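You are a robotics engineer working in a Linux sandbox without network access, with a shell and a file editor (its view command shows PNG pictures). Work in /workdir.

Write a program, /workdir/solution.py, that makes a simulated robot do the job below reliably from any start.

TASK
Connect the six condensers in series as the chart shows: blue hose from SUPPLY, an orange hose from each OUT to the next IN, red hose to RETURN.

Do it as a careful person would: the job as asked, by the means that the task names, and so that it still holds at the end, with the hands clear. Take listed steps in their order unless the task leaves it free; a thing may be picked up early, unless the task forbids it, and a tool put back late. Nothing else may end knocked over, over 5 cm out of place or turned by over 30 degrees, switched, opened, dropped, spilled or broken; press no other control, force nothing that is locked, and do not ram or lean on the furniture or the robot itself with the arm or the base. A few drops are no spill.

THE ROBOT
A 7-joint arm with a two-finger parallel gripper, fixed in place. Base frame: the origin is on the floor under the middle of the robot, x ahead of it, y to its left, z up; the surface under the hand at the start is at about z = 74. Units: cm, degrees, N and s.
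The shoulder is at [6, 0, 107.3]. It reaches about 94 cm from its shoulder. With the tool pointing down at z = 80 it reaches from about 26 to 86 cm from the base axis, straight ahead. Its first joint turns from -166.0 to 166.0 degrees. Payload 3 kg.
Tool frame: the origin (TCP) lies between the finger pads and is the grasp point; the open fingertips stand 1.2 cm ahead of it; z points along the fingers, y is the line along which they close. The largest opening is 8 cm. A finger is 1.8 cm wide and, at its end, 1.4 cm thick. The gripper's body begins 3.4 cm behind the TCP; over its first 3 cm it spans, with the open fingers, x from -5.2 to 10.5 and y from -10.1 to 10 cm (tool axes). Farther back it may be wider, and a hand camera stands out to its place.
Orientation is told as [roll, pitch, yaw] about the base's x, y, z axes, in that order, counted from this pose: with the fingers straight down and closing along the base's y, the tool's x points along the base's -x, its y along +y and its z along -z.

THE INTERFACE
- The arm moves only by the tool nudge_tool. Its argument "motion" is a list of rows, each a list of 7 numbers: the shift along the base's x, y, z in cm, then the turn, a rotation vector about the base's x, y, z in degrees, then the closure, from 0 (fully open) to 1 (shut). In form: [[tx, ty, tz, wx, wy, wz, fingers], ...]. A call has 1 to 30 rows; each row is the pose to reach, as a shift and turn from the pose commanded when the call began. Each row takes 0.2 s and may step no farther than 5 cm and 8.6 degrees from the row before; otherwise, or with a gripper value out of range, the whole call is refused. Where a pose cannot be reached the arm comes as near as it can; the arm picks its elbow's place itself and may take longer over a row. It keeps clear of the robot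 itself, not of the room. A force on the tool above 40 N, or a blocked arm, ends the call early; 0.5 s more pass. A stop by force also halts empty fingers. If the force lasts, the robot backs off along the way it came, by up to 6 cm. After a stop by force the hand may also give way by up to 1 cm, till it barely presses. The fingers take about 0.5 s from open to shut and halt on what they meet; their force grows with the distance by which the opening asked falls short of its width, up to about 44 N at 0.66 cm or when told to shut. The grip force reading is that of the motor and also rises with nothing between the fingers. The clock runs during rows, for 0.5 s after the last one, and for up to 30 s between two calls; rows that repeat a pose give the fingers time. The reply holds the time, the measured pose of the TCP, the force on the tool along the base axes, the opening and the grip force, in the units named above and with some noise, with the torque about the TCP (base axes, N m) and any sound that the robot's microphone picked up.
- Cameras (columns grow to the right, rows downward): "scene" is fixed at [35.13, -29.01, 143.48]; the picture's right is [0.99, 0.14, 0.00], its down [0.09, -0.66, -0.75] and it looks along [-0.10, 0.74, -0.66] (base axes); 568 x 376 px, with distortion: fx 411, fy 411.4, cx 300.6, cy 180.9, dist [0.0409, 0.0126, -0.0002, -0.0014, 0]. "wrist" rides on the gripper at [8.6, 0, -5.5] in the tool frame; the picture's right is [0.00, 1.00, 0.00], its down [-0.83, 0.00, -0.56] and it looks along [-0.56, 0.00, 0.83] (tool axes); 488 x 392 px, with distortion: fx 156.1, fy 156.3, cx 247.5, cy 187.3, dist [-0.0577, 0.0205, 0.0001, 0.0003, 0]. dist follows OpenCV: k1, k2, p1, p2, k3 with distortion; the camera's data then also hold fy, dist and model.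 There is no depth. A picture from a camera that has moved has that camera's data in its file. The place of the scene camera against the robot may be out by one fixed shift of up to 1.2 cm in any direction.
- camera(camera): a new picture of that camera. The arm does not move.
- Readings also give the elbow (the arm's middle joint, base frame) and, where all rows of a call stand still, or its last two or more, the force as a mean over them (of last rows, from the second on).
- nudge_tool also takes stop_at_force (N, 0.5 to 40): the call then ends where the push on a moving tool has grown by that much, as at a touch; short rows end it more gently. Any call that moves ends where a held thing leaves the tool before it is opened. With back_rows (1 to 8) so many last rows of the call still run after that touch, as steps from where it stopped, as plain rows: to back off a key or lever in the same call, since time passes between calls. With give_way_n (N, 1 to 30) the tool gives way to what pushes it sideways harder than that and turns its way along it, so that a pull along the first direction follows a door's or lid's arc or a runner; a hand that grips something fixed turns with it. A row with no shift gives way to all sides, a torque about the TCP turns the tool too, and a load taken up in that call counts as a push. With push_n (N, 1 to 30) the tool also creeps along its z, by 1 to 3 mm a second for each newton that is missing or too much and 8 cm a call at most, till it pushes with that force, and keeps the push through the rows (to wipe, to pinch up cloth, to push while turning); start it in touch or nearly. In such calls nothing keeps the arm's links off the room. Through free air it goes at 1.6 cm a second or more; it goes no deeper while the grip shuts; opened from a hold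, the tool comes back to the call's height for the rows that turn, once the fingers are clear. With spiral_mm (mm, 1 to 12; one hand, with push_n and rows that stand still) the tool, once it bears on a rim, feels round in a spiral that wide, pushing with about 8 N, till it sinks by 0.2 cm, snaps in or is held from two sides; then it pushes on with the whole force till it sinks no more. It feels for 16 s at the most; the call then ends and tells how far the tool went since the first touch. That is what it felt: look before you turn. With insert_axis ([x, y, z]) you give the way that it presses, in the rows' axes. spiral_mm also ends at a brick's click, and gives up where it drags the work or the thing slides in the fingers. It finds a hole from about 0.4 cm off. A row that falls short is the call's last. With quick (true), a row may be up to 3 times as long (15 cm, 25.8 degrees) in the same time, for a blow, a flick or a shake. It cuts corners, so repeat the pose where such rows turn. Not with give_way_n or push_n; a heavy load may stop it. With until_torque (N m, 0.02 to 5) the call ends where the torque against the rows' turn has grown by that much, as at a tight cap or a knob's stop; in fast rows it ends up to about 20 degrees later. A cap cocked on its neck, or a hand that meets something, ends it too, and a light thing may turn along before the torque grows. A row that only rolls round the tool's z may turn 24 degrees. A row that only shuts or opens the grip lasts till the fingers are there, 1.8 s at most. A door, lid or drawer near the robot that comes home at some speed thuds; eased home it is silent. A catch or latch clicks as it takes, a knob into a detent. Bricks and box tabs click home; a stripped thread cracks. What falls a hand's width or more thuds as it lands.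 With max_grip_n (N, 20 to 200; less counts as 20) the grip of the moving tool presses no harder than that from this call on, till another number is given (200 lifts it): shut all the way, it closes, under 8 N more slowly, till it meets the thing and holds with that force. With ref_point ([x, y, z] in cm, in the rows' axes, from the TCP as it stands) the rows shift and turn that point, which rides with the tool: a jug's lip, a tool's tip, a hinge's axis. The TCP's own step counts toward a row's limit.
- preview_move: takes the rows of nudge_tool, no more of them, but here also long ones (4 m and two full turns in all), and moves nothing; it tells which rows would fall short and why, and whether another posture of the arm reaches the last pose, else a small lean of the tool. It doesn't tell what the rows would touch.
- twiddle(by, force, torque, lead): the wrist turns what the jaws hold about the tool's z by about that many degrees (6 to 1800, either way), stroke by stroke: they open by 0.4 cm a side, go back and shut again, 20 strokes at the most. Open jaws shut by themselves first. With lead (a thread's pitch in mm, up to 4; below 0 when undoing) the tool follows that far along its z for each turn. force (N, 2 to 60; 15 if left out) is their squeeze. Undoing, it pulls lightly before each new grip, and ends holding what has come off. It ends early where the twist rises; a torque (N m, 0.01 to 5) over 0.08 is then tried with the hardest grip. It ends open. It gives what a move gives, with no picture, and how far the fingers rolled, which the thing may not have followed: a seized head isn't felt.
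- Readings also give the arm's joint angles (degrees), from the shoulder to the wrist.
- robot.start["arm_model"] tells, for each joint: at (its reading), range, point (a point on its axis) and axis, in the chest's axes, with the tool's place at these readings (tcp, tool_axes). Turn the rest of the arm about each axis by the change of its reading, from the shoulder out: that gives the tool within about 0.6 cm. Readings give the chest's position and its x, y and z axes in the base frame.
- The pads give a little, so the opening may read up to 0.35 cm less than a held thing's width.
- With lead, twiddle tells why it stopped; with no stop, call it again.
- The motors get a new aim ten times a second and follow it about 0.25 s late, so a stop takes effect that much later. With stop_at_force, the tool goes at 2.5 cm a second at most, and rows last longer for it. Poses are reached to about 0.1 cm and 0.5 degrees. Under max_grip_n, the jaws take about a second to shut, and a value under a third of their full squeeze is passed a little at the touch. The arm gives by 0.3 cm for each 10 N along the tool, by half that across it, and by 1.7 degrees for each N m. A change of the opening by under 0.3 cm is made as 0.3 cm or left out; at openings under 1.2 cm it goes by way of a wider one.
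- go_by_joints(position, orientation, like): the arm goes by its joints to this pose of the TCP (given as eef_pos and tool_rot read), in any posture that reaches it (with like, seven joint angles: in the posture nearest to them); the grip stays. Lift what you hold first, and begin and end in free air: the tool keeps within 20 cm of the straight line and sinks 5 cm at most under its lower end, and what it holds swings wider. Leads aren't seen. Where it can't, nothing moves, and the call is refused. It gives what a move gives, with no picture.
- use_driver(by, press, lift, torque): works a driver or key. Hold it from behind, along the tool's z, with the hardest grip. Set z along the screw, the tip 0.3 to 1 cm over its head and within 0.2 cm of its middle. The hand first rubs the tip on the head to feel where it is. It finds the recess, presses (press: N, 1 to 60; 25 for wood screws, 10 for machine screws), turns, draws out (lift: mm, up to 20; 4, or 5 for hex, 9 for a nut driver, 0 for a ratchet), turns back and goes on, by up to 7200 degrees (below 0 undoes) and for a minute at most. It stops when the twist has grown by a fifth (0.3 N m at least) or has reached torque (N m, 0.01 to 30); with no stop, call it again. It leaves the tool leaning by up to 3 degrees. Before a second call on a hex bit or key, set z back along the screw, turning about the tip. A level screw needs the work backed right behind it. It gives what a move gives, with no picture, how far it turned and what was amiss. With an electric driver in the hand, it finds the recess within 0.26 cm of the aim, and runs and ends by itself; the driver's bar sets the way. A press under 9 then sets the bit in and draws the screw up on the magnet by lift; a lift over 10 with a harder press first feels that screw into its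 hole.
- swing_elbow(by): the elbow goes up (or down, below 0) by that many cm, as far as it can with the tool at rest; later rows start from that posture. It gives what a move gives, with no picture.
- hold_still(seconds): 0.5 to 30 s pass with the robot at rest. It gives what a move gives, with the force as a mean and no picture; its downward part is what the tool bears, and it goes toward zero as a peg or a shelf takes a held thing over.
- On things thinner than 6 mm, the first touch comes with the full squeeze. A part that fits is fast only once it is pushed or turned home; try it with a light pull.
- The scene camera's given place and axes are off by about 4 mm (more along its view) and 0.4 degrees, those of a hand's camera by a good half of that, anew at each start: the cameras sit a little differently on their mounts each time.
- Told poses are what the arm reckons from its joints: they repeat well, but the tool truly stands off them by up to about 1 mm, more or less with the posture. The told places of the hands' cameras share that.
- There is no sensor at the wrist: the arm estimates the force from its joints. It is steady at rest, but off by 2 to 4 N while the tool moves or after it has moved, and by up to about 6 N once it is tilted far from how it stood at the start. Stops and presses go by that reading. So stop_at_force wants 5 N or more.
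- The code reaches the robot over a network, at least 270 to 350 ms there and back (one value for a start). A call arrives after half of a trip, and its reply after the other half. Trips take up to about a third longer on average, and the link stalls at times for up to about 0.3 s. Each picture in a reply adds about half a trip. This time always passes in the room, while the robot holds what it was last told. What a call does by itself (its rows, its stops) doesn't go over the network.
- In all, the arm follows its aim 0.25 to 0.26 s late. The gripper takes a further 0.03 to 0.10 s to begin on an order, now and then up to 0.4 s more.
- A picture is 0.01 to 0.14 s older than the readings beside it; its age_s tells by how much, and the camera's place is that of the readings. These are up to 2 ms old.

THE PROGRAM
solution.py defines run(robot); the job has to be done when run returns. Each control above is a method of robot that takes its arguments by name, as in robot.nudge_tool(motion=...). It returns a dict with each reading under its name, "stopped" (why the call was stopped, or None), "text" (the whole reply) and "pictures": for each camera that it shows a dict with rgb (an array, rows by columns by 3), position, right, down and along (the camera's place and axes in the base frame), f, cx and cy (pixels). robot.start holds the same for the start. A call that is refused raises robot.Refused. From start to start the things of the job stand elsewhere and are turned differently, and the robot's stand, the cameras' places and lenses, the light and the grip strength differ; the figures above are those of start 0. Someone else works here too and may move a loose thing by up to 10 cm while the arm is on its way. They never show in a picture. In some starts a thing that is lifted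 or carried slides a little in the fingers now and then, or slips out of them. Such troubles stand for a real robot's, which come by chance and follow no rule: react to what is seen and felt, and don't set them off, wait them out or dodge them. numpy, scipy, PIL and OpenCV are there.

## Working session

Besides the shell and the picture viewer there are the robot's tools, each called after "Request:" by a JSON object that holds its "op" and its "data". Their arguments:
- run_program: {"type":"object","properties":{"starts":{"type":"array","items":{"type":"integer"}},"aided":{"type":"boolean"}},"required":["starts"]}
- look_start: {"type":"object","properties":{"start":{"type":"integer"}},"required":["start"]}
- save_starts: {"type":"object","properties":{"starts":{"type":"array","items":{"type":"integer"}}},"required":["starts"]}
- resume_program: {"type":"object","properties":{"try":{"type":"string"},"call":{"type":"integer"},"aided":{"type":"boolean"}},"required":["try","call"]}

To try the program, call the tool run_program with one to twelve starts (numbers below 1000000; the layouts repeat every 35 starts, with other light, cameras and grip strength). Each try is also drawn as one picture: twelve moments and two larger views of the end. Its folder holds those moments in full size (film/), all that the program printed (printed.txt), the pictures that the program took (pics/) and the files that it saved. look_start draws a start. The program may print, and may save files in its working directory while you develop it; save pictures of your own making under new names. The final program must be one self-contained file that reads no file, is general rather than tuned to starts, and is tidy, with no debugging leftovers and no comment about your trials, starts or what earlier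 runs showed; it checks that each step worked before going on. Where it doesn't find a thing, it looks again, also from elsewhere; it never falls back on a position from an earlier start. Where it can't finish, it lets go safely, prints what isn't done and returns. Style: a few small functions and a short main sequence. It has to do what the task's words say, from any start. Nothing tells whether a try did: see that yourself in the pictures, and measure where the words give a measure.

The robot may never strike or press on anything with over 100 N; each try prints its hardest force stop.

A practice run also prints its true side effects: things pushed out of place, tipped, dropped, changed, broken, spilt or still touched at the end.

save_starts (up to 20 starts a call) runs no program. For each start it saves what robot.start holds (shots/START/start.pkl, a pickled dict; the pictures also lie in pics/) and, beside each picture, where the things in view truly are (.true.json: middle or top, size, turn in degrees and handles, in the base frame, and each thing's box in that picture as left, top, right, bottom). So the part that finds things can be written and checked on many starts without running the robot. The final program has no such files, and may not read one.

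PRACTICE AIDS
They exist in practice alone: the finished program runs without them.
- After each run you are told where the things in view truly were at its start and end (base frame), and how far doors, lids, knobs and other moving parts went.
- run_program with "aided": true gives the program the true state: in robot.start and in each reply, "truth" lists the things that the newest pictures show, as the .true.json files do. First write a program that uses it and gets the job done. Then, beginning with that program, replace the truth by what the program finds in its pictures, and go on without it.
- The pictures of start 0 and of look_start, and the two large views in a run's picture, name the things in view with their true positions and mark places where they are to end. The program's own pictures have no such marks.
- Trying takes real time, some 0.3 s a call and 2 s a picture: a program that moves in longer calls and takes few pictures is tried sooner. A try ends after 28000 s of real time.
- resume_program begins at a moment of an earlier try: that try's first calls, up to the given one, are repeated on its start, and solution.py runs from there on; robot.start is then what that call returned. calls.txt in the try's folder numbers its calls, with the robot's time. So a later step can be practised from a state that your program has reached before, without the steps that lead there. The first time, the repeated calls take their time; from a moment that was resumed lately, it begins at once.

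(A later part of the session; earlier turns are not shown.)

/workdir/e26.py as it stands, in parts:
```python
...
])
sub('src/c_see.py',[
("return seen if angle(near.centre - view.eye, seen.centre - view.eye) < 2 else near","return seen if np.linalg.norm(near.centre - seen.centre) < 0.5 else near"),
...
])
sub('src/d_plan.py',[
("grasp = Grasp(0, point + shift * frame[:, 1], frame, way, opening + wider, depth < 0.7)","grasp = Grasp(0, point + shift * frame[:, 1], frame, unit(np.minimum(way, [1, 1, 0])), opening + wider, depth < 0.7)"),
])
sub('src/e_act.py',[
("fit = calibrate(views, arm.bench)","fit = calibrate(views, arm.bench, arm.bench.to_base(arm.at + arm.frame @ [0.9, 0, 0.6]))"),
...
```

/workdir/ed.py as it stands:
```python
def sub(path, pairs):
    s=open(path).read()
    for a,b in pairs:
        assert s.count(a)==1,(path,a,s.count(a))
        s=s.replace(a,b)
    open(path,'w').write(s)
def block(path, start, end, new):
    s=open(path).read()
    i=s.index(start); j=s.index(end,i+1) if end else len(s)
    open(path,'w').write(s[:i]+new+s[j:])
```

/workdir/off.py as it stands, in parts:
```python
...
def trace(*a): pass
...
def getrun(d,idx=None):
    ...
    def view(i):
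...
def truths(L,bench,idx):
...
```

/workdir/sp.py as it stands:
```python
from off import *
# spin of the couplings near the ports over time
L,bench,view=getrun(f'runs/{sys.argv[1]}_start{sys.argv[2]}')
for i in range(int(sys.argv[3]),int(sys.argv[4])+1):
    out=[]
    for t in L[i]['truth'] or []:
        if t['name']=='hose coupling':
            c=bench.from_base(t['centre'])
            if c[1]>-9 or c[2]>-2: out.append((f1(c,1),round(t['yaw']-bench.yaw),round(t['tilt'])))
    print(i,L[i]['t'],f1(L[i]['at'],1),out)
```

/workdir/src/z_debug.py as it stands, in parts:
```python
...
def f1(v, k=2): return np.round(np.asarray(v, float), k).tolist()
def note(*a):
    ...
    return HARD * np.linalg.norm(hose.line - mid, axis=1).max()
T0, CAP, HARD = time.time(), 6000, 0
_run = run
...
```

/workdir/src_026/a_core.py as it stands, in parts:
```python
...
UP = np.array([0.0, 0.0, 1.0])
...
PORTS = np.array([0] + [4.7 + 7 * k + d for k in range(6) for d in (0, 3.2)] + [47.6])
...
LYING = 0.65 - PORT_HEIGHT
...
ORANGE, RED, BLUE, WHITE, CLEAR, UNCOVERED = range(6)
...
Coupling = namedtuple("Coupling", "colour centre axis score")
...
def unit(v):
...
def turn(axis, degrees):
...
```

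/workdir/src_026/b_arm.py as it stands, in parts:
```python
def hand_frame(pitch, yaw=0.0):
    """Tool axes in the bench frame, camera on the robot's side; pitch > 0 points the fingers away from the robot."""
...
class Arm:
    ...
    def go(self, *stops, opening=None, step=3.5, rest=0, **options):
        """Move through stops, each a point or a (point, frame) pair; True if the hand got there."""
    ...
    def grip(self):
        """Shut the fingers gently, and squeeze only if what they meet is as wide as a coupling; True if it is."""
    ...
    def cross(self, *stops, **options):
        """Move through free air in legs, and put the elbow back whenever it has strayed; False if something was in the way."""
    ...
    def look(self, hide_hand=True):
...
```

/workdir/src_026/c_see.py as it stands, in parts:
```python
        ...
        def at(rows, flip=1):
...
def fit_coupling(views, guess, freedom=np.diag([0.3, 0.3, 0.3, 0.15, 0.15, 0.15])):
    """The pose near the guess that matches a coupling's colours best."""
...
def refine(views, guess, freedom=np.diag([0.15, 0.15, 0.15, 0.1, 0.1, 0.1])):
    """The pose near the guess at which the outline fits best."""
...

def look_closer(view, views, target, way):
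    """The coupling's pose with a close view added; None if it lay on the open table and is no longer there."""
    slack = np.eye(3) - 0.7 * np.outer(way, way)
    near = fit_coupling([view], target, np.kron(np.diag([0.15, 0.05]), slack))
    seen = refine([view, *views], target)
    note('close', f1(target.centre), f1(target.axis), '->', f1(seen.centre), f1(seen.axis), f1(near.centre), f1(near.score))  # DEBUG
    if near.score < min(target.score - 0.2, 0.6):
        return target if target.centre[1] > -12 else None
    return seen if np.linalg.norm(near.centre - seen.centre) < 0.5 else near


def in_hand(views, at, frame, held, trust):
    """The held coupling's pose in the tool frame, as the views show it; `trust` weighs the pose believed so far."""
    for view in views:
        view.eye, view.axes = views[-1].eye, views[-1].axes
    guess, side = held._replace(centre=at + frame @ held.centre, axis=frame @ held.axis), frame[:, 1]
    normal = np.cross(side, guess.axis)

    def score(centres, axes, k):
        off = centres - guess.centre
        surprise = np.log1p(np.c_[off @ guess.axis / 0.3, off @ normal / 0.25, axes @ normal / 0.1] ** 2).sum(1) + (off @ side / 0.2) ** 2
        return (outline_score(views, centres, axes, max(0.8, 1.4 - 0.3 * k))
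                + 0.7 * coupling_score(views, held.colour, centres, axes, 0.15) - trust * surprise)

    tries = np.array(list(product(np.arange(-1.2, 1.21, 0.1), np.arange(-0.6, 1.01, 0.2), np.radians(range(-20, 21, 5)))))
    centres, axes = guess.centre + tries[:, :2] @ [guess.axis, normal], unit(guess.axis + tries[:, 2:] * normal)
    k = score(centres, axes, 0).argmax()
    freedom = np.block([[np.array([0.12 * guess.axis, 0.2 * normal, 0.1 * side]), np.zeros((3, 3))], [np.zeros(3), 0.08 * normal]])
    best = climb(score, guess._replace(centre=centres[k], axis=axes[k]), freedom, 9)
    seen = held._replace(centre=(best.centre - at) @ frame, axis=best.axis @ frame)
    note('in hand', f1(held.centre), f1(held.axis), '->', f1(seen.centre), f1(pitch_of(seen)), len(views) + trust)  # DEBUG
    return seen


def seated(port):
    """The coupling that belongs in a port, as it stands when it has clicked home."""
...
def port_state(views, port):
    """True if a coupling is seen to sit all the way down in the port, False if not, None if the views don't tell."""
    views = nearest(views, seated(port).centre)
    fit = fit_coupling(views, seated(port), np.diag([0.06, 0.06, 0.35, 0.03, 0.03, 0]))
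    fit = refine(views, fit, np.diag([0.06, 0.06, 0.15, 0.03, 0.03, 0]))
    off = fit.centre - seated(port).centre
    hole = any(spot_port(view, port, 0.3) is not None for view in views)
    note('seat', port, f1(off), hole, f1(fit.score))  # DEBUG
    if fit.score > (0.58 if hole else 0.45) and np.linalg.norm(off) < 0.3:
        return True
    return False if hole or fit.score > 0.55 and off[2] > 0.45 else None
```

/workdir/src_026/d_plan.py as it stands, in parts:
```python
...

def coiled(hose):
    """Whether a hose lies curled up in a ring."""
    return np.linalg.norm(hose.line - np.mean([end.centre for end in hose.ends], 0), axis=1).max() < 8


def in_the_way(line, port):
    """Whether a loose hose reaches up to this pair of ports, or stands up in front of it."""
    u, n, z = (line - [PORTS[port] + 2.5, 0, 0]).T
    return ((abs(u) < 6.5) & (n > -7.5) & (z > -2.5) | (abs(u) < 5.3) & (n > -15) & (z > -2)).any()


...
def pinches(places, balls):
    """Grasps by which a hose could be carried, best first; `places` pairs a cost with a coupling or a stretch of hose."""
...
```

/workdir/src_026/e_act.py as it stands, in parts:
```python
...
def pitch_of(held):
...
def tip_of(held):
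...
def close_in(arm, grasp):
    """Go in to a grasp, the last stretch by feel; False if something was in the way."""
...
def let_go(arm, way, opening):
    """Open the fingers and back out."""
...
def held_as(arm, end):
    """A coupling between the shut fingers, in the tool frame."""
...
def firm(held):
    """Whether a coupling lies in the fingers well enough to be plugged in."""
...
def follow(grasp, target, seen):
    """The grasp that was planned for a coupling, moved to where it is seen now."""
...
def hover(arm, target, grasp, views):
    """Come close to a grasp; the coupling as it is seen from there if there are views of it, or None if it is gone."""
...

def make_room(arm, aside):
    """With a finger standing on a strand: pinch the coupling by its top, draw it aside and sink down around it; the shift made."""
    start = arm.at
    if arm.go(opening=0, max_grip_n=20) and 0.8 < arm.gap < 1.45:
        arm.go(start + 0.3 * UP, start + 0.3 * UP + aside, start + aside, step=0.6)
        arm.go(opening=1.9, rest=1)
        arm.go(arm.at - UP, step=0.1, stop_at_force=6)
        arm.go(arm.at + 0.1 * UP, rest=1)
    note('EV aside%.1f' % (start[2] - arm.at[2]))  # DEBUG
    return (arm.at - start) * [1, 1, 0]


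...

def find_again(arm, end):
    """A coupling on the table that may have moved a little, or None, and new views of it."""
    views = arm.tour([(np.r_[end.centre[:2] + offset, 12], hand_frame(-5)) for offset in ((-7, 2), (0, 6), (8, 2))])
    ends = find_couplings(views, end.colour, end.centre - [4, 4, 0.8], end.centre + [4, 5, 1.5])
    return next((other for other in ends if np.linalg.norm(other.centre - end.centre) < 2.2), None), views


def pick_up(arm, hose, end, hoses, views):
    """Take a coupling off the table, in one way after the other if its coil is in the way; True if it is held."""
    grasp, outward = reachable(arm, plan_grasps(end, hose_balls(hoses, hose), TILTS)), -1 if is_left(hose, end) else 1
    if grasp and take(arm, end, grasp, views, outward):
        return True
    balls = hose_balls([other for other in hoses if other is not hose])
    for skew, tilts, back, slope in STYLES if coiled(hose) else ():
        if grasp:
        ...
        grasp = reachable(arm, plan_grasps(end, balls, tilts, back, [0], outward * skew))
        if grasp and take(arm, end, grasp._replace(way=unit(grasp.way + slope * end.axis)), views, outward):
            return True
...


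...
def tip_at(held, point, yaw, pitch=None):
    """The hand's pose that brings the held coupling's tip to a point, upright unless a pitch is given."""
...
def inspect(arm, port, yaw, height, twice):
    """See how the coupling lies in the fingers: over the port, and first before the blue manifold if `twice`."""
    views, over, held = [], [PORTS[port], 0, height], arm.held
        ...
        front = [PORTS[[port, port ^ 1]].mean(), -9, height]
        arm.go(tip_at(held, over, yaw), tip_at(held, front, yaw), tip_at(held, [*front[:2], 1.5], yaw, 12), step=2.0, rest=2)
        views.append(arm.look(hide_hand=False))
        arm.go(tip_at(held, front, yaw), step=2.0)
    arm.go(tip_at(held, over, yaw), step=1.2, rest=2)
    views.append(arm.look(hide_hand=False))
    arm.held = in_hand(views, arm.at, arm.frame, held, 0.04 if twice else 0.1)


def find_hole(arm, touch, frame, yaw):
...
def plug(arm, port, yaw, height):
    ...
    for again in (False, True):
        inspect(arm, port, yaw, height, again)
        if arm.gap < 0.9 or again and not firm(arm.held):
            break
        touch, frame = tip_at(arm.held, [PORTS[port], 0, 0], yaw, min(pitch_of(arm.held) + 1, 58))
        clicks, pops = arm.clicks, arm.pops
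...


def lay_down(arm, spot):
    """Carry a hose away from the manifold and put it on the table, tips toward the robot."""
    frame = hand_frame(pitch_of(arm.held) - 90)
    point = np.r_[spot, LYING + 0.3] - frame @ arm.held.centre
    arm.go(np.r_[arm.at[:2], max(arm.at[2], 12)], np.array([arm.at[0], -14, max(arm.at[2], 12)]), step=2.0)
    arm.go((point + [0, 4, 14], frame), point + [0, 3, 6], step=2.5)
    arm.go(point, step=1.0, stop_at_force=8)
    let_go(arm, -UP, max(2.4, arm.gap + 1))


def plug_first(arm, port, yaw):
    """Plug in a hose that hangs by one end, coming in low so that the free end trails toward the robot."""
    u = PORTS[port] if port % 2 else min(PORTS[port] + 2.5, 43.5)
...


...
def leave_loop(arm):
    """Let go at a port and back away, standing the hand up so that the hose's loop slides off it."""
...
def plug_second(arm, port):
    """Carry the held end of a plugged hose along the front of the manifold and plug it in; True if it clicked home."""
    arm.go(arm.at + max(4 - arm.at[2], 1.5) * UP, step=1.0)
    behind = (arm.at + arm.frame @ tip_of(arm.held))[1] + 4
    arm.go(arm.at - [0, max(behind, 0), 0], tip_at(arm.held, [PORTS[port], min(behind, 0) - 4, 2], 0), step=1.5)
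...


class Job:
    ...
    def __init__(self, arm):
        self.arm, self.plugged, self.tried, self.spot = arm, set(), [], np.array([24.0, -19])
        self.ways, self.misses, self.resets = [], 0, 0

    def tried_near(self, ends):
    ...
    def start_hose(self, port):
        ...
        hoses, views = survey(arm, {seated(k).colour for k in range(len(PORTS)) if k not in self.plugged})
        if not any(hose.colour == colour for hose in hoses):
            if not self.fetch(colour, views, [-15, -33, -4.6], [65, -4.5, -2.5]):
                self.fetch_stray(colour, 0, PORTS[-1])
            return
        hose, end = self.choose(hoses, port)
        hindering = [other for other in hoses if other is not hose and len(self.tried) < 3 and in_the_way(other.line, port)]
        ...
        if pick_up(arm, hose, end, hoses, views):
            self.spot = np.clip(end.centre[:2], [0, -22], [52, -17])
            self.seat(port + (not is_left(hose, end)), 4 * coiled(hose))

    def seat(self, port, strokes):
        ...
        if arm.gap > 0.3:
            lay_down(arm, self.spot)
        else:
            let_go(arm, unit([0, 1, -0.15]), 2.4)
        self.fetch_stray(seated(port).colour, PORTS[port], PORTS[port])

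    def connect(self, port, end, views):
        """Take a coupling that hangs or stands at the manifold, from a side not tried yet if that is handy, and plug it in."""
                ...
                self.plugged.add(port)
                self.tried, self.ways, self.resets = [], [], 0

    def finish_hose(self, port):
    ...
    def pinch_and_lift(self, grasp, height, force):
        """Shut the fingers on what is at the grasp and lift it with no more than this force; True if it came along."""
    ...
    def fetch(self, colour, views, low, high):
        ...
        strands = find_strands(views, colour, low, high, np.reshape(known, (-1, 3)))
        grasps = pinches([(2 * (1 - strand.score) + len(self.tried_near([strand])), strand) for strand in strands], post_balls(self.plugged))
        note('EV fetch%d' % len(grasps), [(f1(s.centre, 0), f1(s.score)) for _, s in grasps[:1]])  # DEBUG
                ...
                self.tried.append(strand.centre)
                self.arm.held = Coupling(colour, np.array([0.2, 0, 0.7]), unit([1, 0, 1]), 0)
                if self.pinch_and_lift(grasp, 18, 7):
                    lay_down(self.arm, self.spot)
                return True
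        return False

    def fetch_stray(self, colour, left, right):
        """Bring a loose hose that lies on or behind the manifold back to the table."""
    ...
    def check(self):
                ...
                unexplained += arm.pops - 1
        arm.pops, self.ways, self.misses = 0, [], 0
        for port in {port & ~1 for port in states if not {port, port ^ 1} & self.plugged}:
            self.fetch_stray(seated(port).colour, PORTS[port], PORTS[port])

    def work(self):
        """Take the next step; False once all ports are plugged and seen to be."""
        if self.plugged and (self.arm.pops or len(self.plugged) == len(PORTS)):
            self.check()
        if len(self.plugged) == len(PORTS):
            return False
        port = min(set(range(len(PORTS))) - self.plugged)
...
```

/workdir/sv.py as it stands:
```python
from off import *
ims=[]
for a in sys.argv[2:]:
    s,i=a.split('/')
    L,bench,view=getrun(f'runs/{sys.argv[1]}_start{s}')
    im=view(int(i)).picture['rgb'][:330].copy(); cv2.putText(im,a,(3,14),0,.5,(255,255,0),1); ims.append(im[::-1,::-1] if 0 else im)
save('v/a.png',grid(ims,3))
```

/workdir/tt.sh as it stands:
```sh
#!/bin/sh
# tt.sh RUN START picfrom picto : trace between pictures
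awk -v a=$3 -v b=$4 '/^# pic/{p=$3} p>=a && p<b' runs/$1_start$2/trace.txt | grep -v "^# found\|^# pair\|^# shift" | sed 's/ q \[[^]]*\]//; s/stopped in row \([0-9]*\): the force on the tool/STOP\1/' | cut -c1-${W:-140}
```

```bash
cd /workdir; cat > e27.py <<'E'
from ed import *
sub('src/c_see.py',[("(0.58 if hole else 0.45)","(0.48 if hole else 0.42)")])
block('src/d_plan.py','def coiled(','def in_the_way(','''def coiled(hose):
    """Whether a hose lies curled up in a ring, or has a loop in it."""
    reach = np.linalg.norm(hose.line - np.mean([end.centre for end in hose.ends], 0), axis=1).max()
    x, y, _ = np.diff(hose.line[::3], axis=0).T
    return reach < 8 or reach < 11 and np.ptp(np.unwrap(np.arctan2(y, x))) > np.radians(400)


''')
block('src/e_act.py','def make_room(','def find_again(','''def sink(arm, point, frame):
    """Feel down around a coupling from a pose just over it."""
    arm.go(arm.at + 0.3 * UP, opening=1.7, rest=1)
    arm.go((point + 0.3 * UP, frame), step=0.6, rest=1)
    arm.go(point - UP, step=0.1, stop_at_force=6)
    arm.go(arm.at + 0.1 * UP, rest=1)
    note('EV sink%.1f' % (point[2] - arm.at[2]))  # DEBUG


def get_down(arm, end, level, outward, coil):
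    """With a finger on a strand: draw the coupling aside by its top, go nearer its tip, lean off the strand. Gives the shift made."""
    forward, shift = unit(np.cross(arm.frame[:, 1], np.cross(end.axis, arm.frame[:, 1]))), np.zeros(3)
    if arm.at[2] > level and not coil and arm.go(opening=0, max_grip_n=20) and 0.8 < arm.gap < 1.45:
        start, shift = arm.at, 3.5 * outward * unit(np.cross(UP, end.axis))
        arm.go(start + 0.3 * UP, start + 0.3 * UP + shift, start + shift, step=0.6)
        arm.go(opening=1.9, rest=1)
        sink(arm, arm.at, arm.frame)
    for ahead, roll in ((0.5, 0), (0, 10)):
        if arm.at[2] > level:
            spin, centre = turn(forward, -roll * outward), end.centre + shift
            sink(arm, centre + spin @ (arm.at - centre) + ahead * forward, spin @ arm.frame)
    return shift


def take(arm, target, grasp, views, outward=0, coil=False):
    """Grasp a coupling for plugging; True if it is held well. One that the hand has pushed along is put back."""
    seen = hover(arm, target, grasp, views)
    grasp = follow(grasp, target, seen or target)
    for again in (True, False):
        if not (seen and close_in(arm, grasp)):
            break
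        shift = get_down(arm, seen, grasp.point[2] + 0.33, outward, coil) if outward else 0
        if not arm.grip():
            break
        arm.held = held = held_as(arm, seen._replace(centre=seen.centre + shift))
        note('held', f1(held.centre), f1(held.axis))  # DEBUG
        if target.centre[2] > -1.5:
            return True
        arm.held = in_hand([arm.look(hide_hand=False)], arm.at, arm.frame, held, 0.03)
        slid = (arm.held.centre - held.centre) @ held.axis
        note('EV out%.1f/%d/%.2f' % (tip_of(arm.held) @ arm.held.axis, pitch_of(arm.held), np.cross(arm.held.axis, arm.held.centre)[1]))  # DEBUG
        if firm(arm.held) and (slid > -0.25 or not again):
            return True
        if not (again and -0.95 < slid < -0.25):
            arm.go(arm.at + (target.centre - arm.at - arm.frame @ arm.held.centre) * [1, 1, 0] + 0.3 * UP, step=0.8)
            break
        arm.go(opening=grasp.opening, rest=1)
        shift += 1.2 * slid * seen.axis
        grasp, seen = grasp._replace(point=grasp.point + shift), seen._replace(centre=seen.centre + shift)
    let_go(arm, grasp.way, grasp.opening)
    return False


''')
sub('src/e_act.py',[
("if grasp and take(arm, end, grasp, views, outward):","if grasp and take(arm, end, grasp, views, outward, coiled(hose)):"),
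("slope * end.axis)), views, outward):","slope * end.axis)), views, outward, True):"),
('''    """See how the coupling lies in the fingers: over the port, and first before the blue manifold if `twice`."""''',
 '''    """See how the coupling lies in the fingers: over the port, and first before the blue manifold if `twice`. False if the hand is stopped."""'''),
('''        arm.go(tip_at(held, over, yaw), tip_at(held, front, yaw), tip_at(held, [*front[:2], 1.5], yaw, 12), step=2.0, rest=2)
''','''        if not arm.go(tip_at(held, over, yaw), tip_at(held, front, yaw), tip_at(held, [*front[:2], 1.5], yaw, 12), step=2.0, rest=2):
            return False
'''),
('''    arm.go(tip_at(held, over, yaw), step=1.2, rest=2)
''','''    if not arm.go(tip_at(held, over, yaw), step=1.2, rest=2) and arm.reply["stopped"]:
        return False
'''),
('''0.04 if twice else 0.1)
''','''0.04 if twice else 0.1)
    return True
'''),
('''        inspect(arm, port, yaw, height, again)
        if arm.gap < 0.9 or again and not firm(arm.held):
            break
''','''        if not inspect(arm, port, yaw, height, again) or arm.gap < 0.9:
            break
        if not firm(arm.held):
            note('EV loose')  # DEBUG
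            continue
'''),
('''    arm.go(arm.at + max(4 - arm.at[2], 1.5) * UP, step=1.0)
    behind =''','''    if not arm.go(arm.at + max(4 - arm.at[2], 1.5) * UP, step=0.5, stop_at_force=28):
        leave_loop(arm)
        return False
    behind ='''),
("self.ways, self.misses, self.resets = [], 0, 0\n","self.ways, self.misses, self.resets, self.dropped, self.vain = [], 0, 0, False, 0\n"),
('''        if not any(hose.colour == colour for hose in hoses):
            if not self.fetch(colour, views, [-15, -33, -4.6], [65, -4.5, -2.5]):
                self.fetch_stray(colour, 0, PORTS[-1])
            return
''','''        found = sum(len(hose.ends) for hose in hoses if hose.colour == colour)
        wanted = sum(seated(k).colour == colour and not {k, k ^ 1} & self.plugged for k in range(len(PORTS)))
        dropped, self.dropped = self.dropped, False
        if not found or dropped and found < wanted - 1:
            if found or not self.fetch(colour, views, [-15, -33, -4.6], [65, -4.5, -2.5]):
                self.vain += not self.fetch_stray(colour, *PORTS[[port, port + 1] if dropped else [0, -1]])
            return
'''),
("np.clip(end.centre[:2], [0, -22], [52, -17])","np.clip(end.centre[:2], [0, -18.5], [52, -17])"),
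("np.array([24.0, -19])","np.array([24.0, -18])"),
('''        self.fetch_stray(seated(port).colour, PORTS[port], PORTS[port])

    def connect''','''        self.dropped = True

    def connect'''),
("self.tried, self.ways, self.resets = [], [], 0\n","self.tried, self.ways, self.resets, self.vain = [], [], 0, 0\n"),
('''            else:
                lay_down(arm, self.spot)

    def fetch''','''            else:
                lay_down(arm, self.spot)
                self.dropped = True

    def fetch'''),
('''        grasps = pinches([(2''','''        strands = [s for s in strands if s.centre[2] < -1 or all(abs(s.centre[0] - PORTS[k]) > 3.5 - self.vain for k in self.plugged)]
        grasps = pinches([(2'''),
('''Coupling(colour, np.array([0.2, 0, 0.7]), unit([1, 0, 1]), 0)
                if self.pinch_and_lift(grasp, 18, 7):
                    lay_down(self.arm, self.spot)
''','''Coupling(colour, np.array([0, 0, 0.4]), np.array([1.0, 0, 0]), 0)
                if self.pinch_and_lift(grasp, 18, 7):
                    lay_down(self.arm, [self.spot[0], -15])
                self.dropped = True
'''),
('''        arm.pops, self.ways, self.misses = 0, [], 0
        for port in {port & ~1 for port in states if not {port, port ^ 1} & self.plugged}:
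            self.fetch_stray(seated(port).colour, PORTS[port], PORTS[port])
''','''        arm.pops, self.ways, self.misses, self.dropped = 0, [], 0, bool(lost)
'''),
('''False once all ports are plugged and seen to be."""''','''False once all ports are plugged and seen to be, or a hose is nowhere to be found."""'''),
("        if len(self.plugged) == len(PORTS):\n            return False","        if len(self.plugged) == len(PORTS) or self.vain > 4:\n            return False"),
])
block('src/e_act.py','def lay_down(','def plug_first(','''def lay_down(arm, spot):
    """Carry a hose away from the manifold and put it down, trailing it along the table so that it stays off the edge."""
    frame, height = hand_frame(pitch_of(arm.held) - 90), max(arm.at[2], 12)
    point, side = np.r_[spot, LYING + 0.3] - frame @ arm.held.centre, np.array([1 if spot[0] < 24 else -1, 0, 0])
    arm.go(np.r_[arm.at[:2], height], np.array([arm.at[0], -13, height]), step=2.0)
    arm.cross((np.array([point[0], -14, height]) + 16 * side, frame), step=2.5)
    arm.go(point + 14 * side + [0, 1.5, 12], point + 5 * side + [0, 1, 5], step=1.5)
    arm.go(point, step=0.6, stop_at_force=8)
    let_go(arm, -UP, max(2.4, arm.gap + 1))


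''')
E
python3 e27.py && sh mk.sh && time python3 f3.py | tail -5
```

```text
===== shake
-> None
0 s
===== room
0 s
Traceback (most recent call last):
  File "/workdir/fake.py", line 44, in attempt
    try: print('->',f())
                    ~^^
  File "/workdir/f3.py", line 9, in <lambda>
    attempt('shake',lambda:shake_off(j.arm)); attempt('room',lambda:make_room(j.arm,np.array([3.5,0,0])))
                                                                    ^^^^^^^^^
NameError: name 'make_room' is not defined

real	1m8.931s
user	1m12.548s
sys	0m0.612s
```

```bash
cd /workdir; cat f3.py; sed -i "s/attempt('room',lambda:make_room(j.arm,np.array(\[3.5,0,0\])))/attempt('room',lambda:get_down(j.arm,Coupling(0,np.array([20,-17,-4.1]),np.array([0,-1.,0]),.8),-99,1,False)); attempt('lay',lambda:lay_down(j.arm,[3,-15]))/" f3.py; python3 f3.py 2>&1 | grep -v "^t \|^# " | cut -c1-150 | tail -40
```

```text
from fake import *
r,j=mk('runs/018_start9',7,16); r.snap=True; attempt('start',lambda:j.start_hose(0))
r.range=(16,23); j.plugged={0}; attempt('finish',lambda:j.finish_hose(1)); j.plugged={0}
attempt('unplug',lambda:j.unplug(0,np.zeros((0,5))));j.plugged={0,1,2};j.arm.pops=3;attempt('check',j.check)
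r,j=mk('runs/024_start22',7,16); r.width=1.6; j.plugged={0,1}
hoses,views=survey(j.arm,{ORANGE,RED}); h=min([h for h in hoses if coiled(h)],key=lambda h:h.ends[0].centre[1])
attempt('pick',lambda:pick_up(j.arm,h,min(h.ends,key=lambda e:is_left(h,e)),hoses,views))
attempt('drag',lambda:drag(j.arm,h,hoses,[],2))
attempt('shake',lambda:shake_off(j.arm)); attempt('room',lambda:make_room(j.arm,np.array([3.5,0,0])))
Traceback (most recent call last):
  File "/workdir/fake.py", line 44, in attempt
    try: print('->',f())
                    ~^^
  File "/workdir/f3.py", line 9, in <lambda>
    attempt('shake',lambda:shake_off(j.arm)); attempt('room',lambda:get_down(j.arm,Coupling(0,np.array([20,-17,-4.1]),np.array([0,-1.,0]),.8),-99,1,Fa
                                                                                                                                                      
  File "sol", line 1137, in lay_down
  File "sol", line 890, in pitch_of
AttributeError: 'NoneType' object has no attribute 'axis'
===== start
-> None
22 s
===== finish
-> None
7 s
===== unplug
-> None
1 s
===== check
-> None
2 s
===== pick
-> False
24 s
===== drag
-> None
1 s
===== shake
-> None
0 s
===== room
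-> [0. 0. 0.]
0 s
===== lay
0 s
```

```bash
cd /workdir; python3 sv.py 026 36/193 36/196 36/202 47/39 47/45 90/27; python3 sp.py 026 36 194 197; W=150 ./tt.sh 026 36 195 198 | head -32
```

```text
194 1996.7 [58.3, -10.5, 7.6] [([-0.0, -0.2, 0.9], 0, 0), ([4.6, -0.2, 0.9], -6, 1), ([21.9, -0.3, 0.8], 9, 2), ([25.6, -0.3, 0.9], 9, 0), ([7.8, -0.2, 0.8], -9, 1), ([11.6, -0.3, 0.9], -7, 0), ([35.9, -0.3, 0.9], 95, 4), ([39.6, -0.2, 0.9], 120, 2), ([14.8, -0.3, 0.9], -10, 1), ([18.6, -0.2, 0.8], -9, 1)]
195 2001.6 [51.3, -10.5, 13.0] [([-0.0, -0.2, 0.9], 0, 0), ([4.6, -0.2, 0.9], -6, 1), ([21.9, -0.3, 0.8], 9, 2), ([25.6, -0.3, 0.9], 9, 0), ([7.8, -0.2, 0.8], -9, 1), ([11.6, -0.3, 0.9], -7, 0), ([35.9, -0.3, 0.9], 95, 4), ([39.6, -0.2, 0.9], 120, 2), ([14.8, -0.3, 0.9], -10, 1), ([18.6, -0.2, 0.8], -9, 1)]
196 2017.3 [49.5, -7.4, 0.3] [([-0.0, -0.2, 0.9], 0, 0), ([4.6, -0.2, 0.9], -6, 1), ([21.9, -0.3, 0.8], 9, 2), ([25.6, -0.3, 0.9], 9, 0), ([7.8, -0.2, 0.8], -9, 1), ([11.6, -0.3, 0.9], -7, 0), ([35.9, -0.3, 0.9], 95, 4), ([39.6, -0.2, 0.9], 120, 2), ([14.8, -0.3, 0.9], -10, 1), ([18.6, -0.2, 0.8], -9, 1)]
197 2036.3 [34.3, -10.5, 7.6] [([-0.0, -0.2, 0.9], 0, 0), ([4.6, -0.2, 0.9], -5, 1), ([21.9, -0.3, 0.8], 9, 2), ([25.6, -0.3, 0.9], 9, 0), ([7.8, -0.2, 0.8], -9, 1), ([11.6, -0.3, 0.9], -7, 0), ([35.9, -0.3, 0.9], 94, 3), ([39.6, -0.2, 0.9], 120, 2), ([14.8, -0.3, 0.9], -10, 1), ([18.6, -0.2, 0.8], -8, 1)]
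# pic 195 wall 3776
# candidate [5.6, -5.0, -2.6] [0.1, -0.7, -0.8] 0.69 -0.25 True
# grasp (0.28, [48.69, -5.18, -1.57], [-0.19, 0.1, -0.98], [-0.27, 0.72, -0.64], 2.6, True)
t 2014.4 [50.55, -10.28, 2.89] e 0.04 0.2 F [0, 1, 3] g 2.57 0  
t 2017.3 [49.49, -7.36, 0.33] e 0.02 0.2 F [1, 0, 3] g 2.57 0  
# pic 196 wall 3809
# close [48.46, -4.96, -2.63] [0.07, -0.66, -0.75] -> [48.47, -4.93, -2.62] [0.05, -0.67, -0.74] [48.2, -5.13, -2.94] 0.13
t 2019.5 [49.14, -6.44, -0.41] e 0.05 0.2 F [2, 1, 2] g 2.57 0  
t 2020.9 [48.89, -5.61, -1.19] e 0.04 0.1 F [1, 1, 3] g 2.57 0  
t 2023.1 [48.77, -5.42, -1.37] e 0.82 0.0 F [1, 1, 2] g 2.57 0  STOP7 changed by as much as was asked; the commanded pose now lies on the row's line, 
# touch -0.32
t 2024.4 [48.8, -5.55, -1.36] e 0.08 0.0 F [0, 2, 2] g 2.57 0  
t 2026.2 [48.78, -5.51, -1.32] e 0.06 0.3 F [0, 2, 2] g 0.0 13  
t 2027.9 [48.79, -5.52, -1.32] e 0.01 0.0 F [0, 1, 2] g 2.6 0  
t 2030.1 [50.91, -11.26, 3.77] e 0.04 0.1 F [0, 2, 2] g 2.6 0  
t 2031.5 [50.95, -13.1, 12.01] e 0.10 0.1 F [1, 2, 0] g 1.29 0  
t 2033.6 [34.19, -12.94, 12.01] e 0.09 0.2 F [2, 2, 3] g 1.29 0  
t 2035.0 [34.31, -10.49, 7.4] e 0.12 0.2 F [1, 2, 2] g 1.29 0  
t 2036.3 [34.28, -10.47, 7.56] e 0.07 0.6 F [0, 2, 1] g 1.29 0  
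# pic 197 wall 3856
t 2038.5 [42.56, -10.52, 7.47] e 0.05 0.2 F [-1, 1, 2] g 1.29 0  
```

View /workdir/v/a.png

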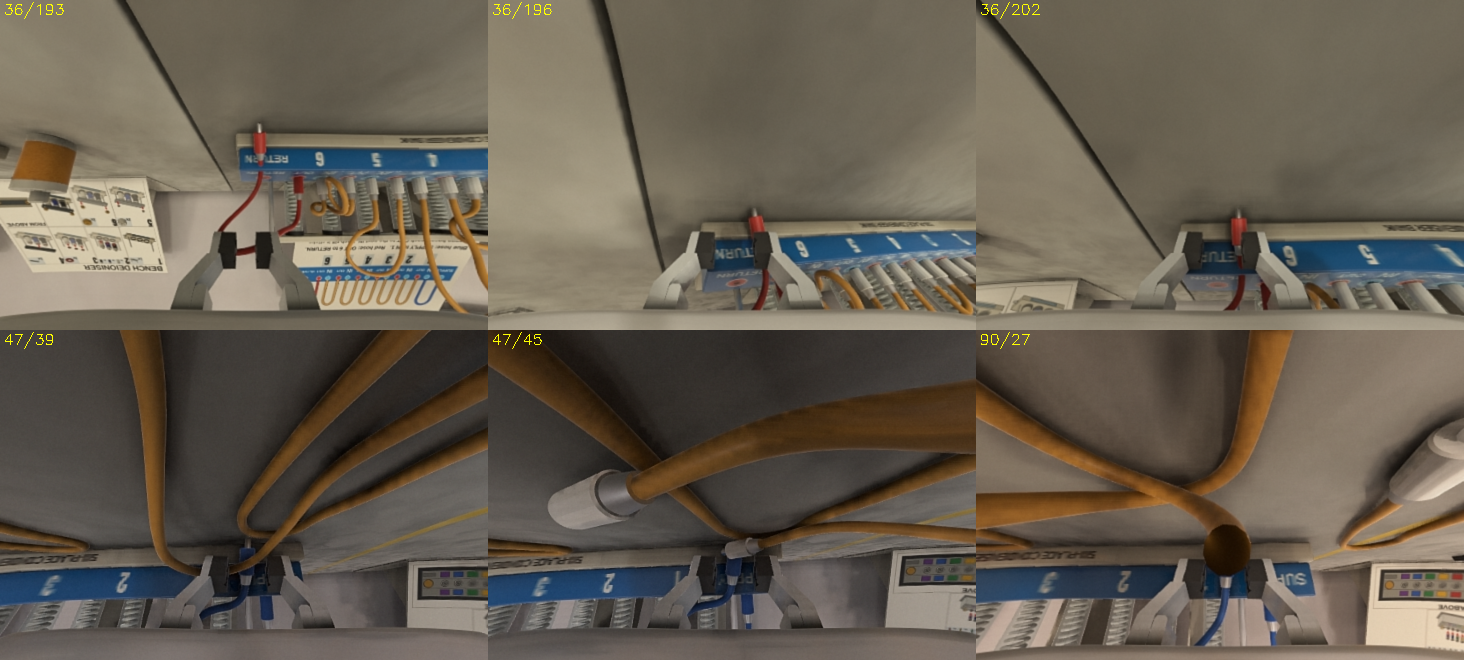

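```bash
cd /workdir; cat > e28.py <<'E'
from ed import *
block('src/c_see.py','def look_closer(','def in_hand(','''def look_closer(view, views, target, way):
    """The coupling's pose with a close view added; None if it lay on the open table and is no longer there."""
    slack = np.kron(np.diag([0.15, 0.05]), np.eye(3) - 0.7 * np.outer(way, way))
    near, seen = fit_coupling([view], target, slack), refine([view, *views], target)
    note('close', f1(target.centre), f1(target.axis), '->', f1(seen.centre), f1(seen.axis), f1(near.centre), f1(near.score))  # DEBUG
    if near.score > min(target.score - 0.2, 0.6):
        return seen if np.linalg.norm(near.centre - seen.centre) < 0.5 else near
    if target.centre[1] < -12:
        return None
    pushed = [fit_coupling([view], target._replace(centre=target.centre + [u, 0, 0]), slack) for u in np.arange(-2, 2.1, 0.4)]
    note('EV side%s' % max((f1(end.score), f1(end.centre[0] - target.centre[0], 1)) for end in pushed).__str__().replace(' ', ''))  # DEBUG
    return max([target._replace(score=0.58), *pushed], key=lambda end: end.score)


''')
E
python3 e28.py; cat > t37.py <<'E'
from off import *
import re,off
for d in sorted(glob.glob('runs/02[56]_start*')):
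    L=None
    for l in open(d+'/trace.txt'):
        if l.startswith('# pic'): pic=int(l.split()[2])
        if l.startswith('# close'):
            v=re.findall(r'\[.*?\]',l); sc=float(l.split()[-1]); c,a=np.array(eval(v[0])),np.array(eval(v[1]))
            if sc<0.5 and c[1]>-12:
                if L is None: L,bench,view=getrun(d)
                vw=view(pic); way=unit(c-L[pic]['at']); col=BLUE if pic<50 and c[0]<9 and 'L2' not in l and pic<48 else ORANGE
                best=[]
                for col in (ORANGE,BLUE,RED):
                    slack = np.kron(np.diag([0.15, 0.05]), np.eye(3) - 0.7 * np.outer(way, way)); t=Coupling(col,c,a,.7)
                    p=max([fit_coupling([vw], t._replace(centre=c + [u, 0, 0]), slack) for u in np.arange(-2, 2.1, 0.4)],key=lambda e:e.score)
                    best.append((f1(p.score),f1(p.centre-c,1)))
                tr=[(f1(o[1]-c,1)) for o in truths(L,bench,[pic]) if np.linalg.norm(o[1]-c)<3]
                print(d[5:],pic,f1(c,1),sc,best,tr)
E
time python3 t37.py
```

```text
025_start13 50 [10.3, -3.8, 1.1] 0.44 [(0.55, [-0.8, -0.2, -0.0]), (0.22, [-0.8, -0.1, 0.1]), (0.22, [-0.8, -0.1, 0.1])] [[-0.1, 0.1, -0.1]]
026_start14 45 [4.5, -4.6, -3.0] 0.28 [(0.18, [-0.8, 0.4, 0.6]), (0.28, [0.0, -0.2, 0.1]), (0.13, [1.3, -0.4, -0.8])] [[-0.0, -0.1, -0.3]]
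026_start14 51 [3.9, -4.5, -3.0] 0.23 [(0.21, [1.4, -0.2, -0.1]), (0.52, [1.4, -0.1, -0.2]), (0.21, [1.4, -0.2, -0.1])] [[1.5, -0.0, -0.3]]
026_start2 78 [18.2, -5.6, -2.4] 0.17 [(0.24, [-0.9, 0.0, 0.5]), (0.36, [-0.3, 0.2, 0.8]), (0.14, [-0.4, -0.0, 0.3])] [[-2.3, 0.9, -0.5]]
026_start2 92 [15.8, -4.5, -3.1] 0.18 [(0.3, [-1.8, -0.2, -0.7]), (0.17, [-0.7, -0.1, -0.6]), (0.13, [0.2, -0.1, -0.8])] [[2.8, -0.0, 0.2]]
026_start36 196 [48.5, -5.0, -2.6] 0.13 [(0.25, [0.6, -0.2, -0.3]), (0.17, [-0.5, -0.5, -0.2]), (0.15, [-1.0, -0.2, -0.4])] []
026_start36 202 [47.1, -4.8, -2.9] 0.26 [(0.23, [0.2, -0.4, -0.2]), (0.19, [-0.7, -0.0, -0.0]), (0.26, [-0.9, -0.2, -0.1])] []
026_start47 39 [1.7, -4.5, -2.8] 0.25 [(0.17, [0.0, -0.1, -0.0]), (0.26, [0.0, -0.3, 0.0]), (0.14, [0.0, -0.3, 0.0])] [[-0.0, -0.1, 0.0]]
026_start47 45 [0.9, -4.4, -2.8] 0.26 [(0.18, [0.1, -0.2, -0.4]), (0.27, [0.1, -0.2, -0.1]), (0.12, [0.1, -0.1, -0.1])] [[-0.0, -0.1, 0.0], [-0.7, -2.1, -0.7]]
026_start90 27 [4.3, -4.5, -2.8] 0.2 [(0.18, [-0.6, -0.1, -0.2]), (0.2, [-0.4, -0.1, -0.2]), (0.16, [-0.6, -0.1, -0.2])] [[-0.1, 0.2, -0.1]]
026_start90 179 [36.4, -6.3, 4.6] 0.21 [(0.21, [0.1, 0.2, 0.2]), (0.24, [1.2, -0.3, -0.2]), (0.14, [0.3, 0.6, 0.3])] []
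026_start92 130 [32.4, -9.1, 5.3] 0.17 [(0.24, [-1.0, -0.6, -0.1]), (0.28, [0.5, 1.5, 0.4]), (0.11, [-0.1, 0.8, 0.1])] []
026_start92 136 [37.5, -1.8, 4.7] 0.4 [(0.35, [0.3, 0.0, -0.0]), (0.16, [0.9, 0.4, 0.5]), (0.16, [0.9, 0.4, 0.5])] []
026_start92 142 [39.2, 0.3, 4.3] 0.26 [(0.34, [-0.5, 0.5, 0.2]), (0.14, [-2.2, 0.2, 0.0]), (0.14, [-2.2, 0.2, 0.0])] []
026_start92 178 [36.0, -3.6, 4.7] 0.3 [(0.31, [0.3, 0.3, 0.3]), (0.23, [0.9, -0.9, -0.9]), (0.15, [-0.2, -0.5, -0.5])] []
026_start92 184 [36.3, -3.4, 4.7] 0.4 [(0.39, [-0.5, -0.5, -0.1]), (0.14, [1.1, 0.0, 0.1]), (0.14, [1.1, 0.0, 0.1])] []
real	0m18.043s
user	0m18.044s
sys	0m0.156s
```

```bash
cd /workdir; python3 - <<'E'
from ed import *
old=open('src_026/c_see.py').read()
block('src/c_see.py','def look_closer(','def in_hand(',old[old.index('def look_closer('):old.index('def in_hand(')])
E
diff src/c_see.py src_026/c_see.py; sed -i 's/time.time(), 6000, 0/time.time(), 5800, 0/' src/z_debug.py; sh mk.sh; python3 -m py_compile solution.py && cp -r src src_027
```

```text
269c269
<     if fit.score > (0.48 if hole else 0.42) and np.linalg.norm(off) < 0.3:
---
>     if fit.score > (0.58 if hole else 0.45) and np.linalg.norm(off) < 0.3:
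```

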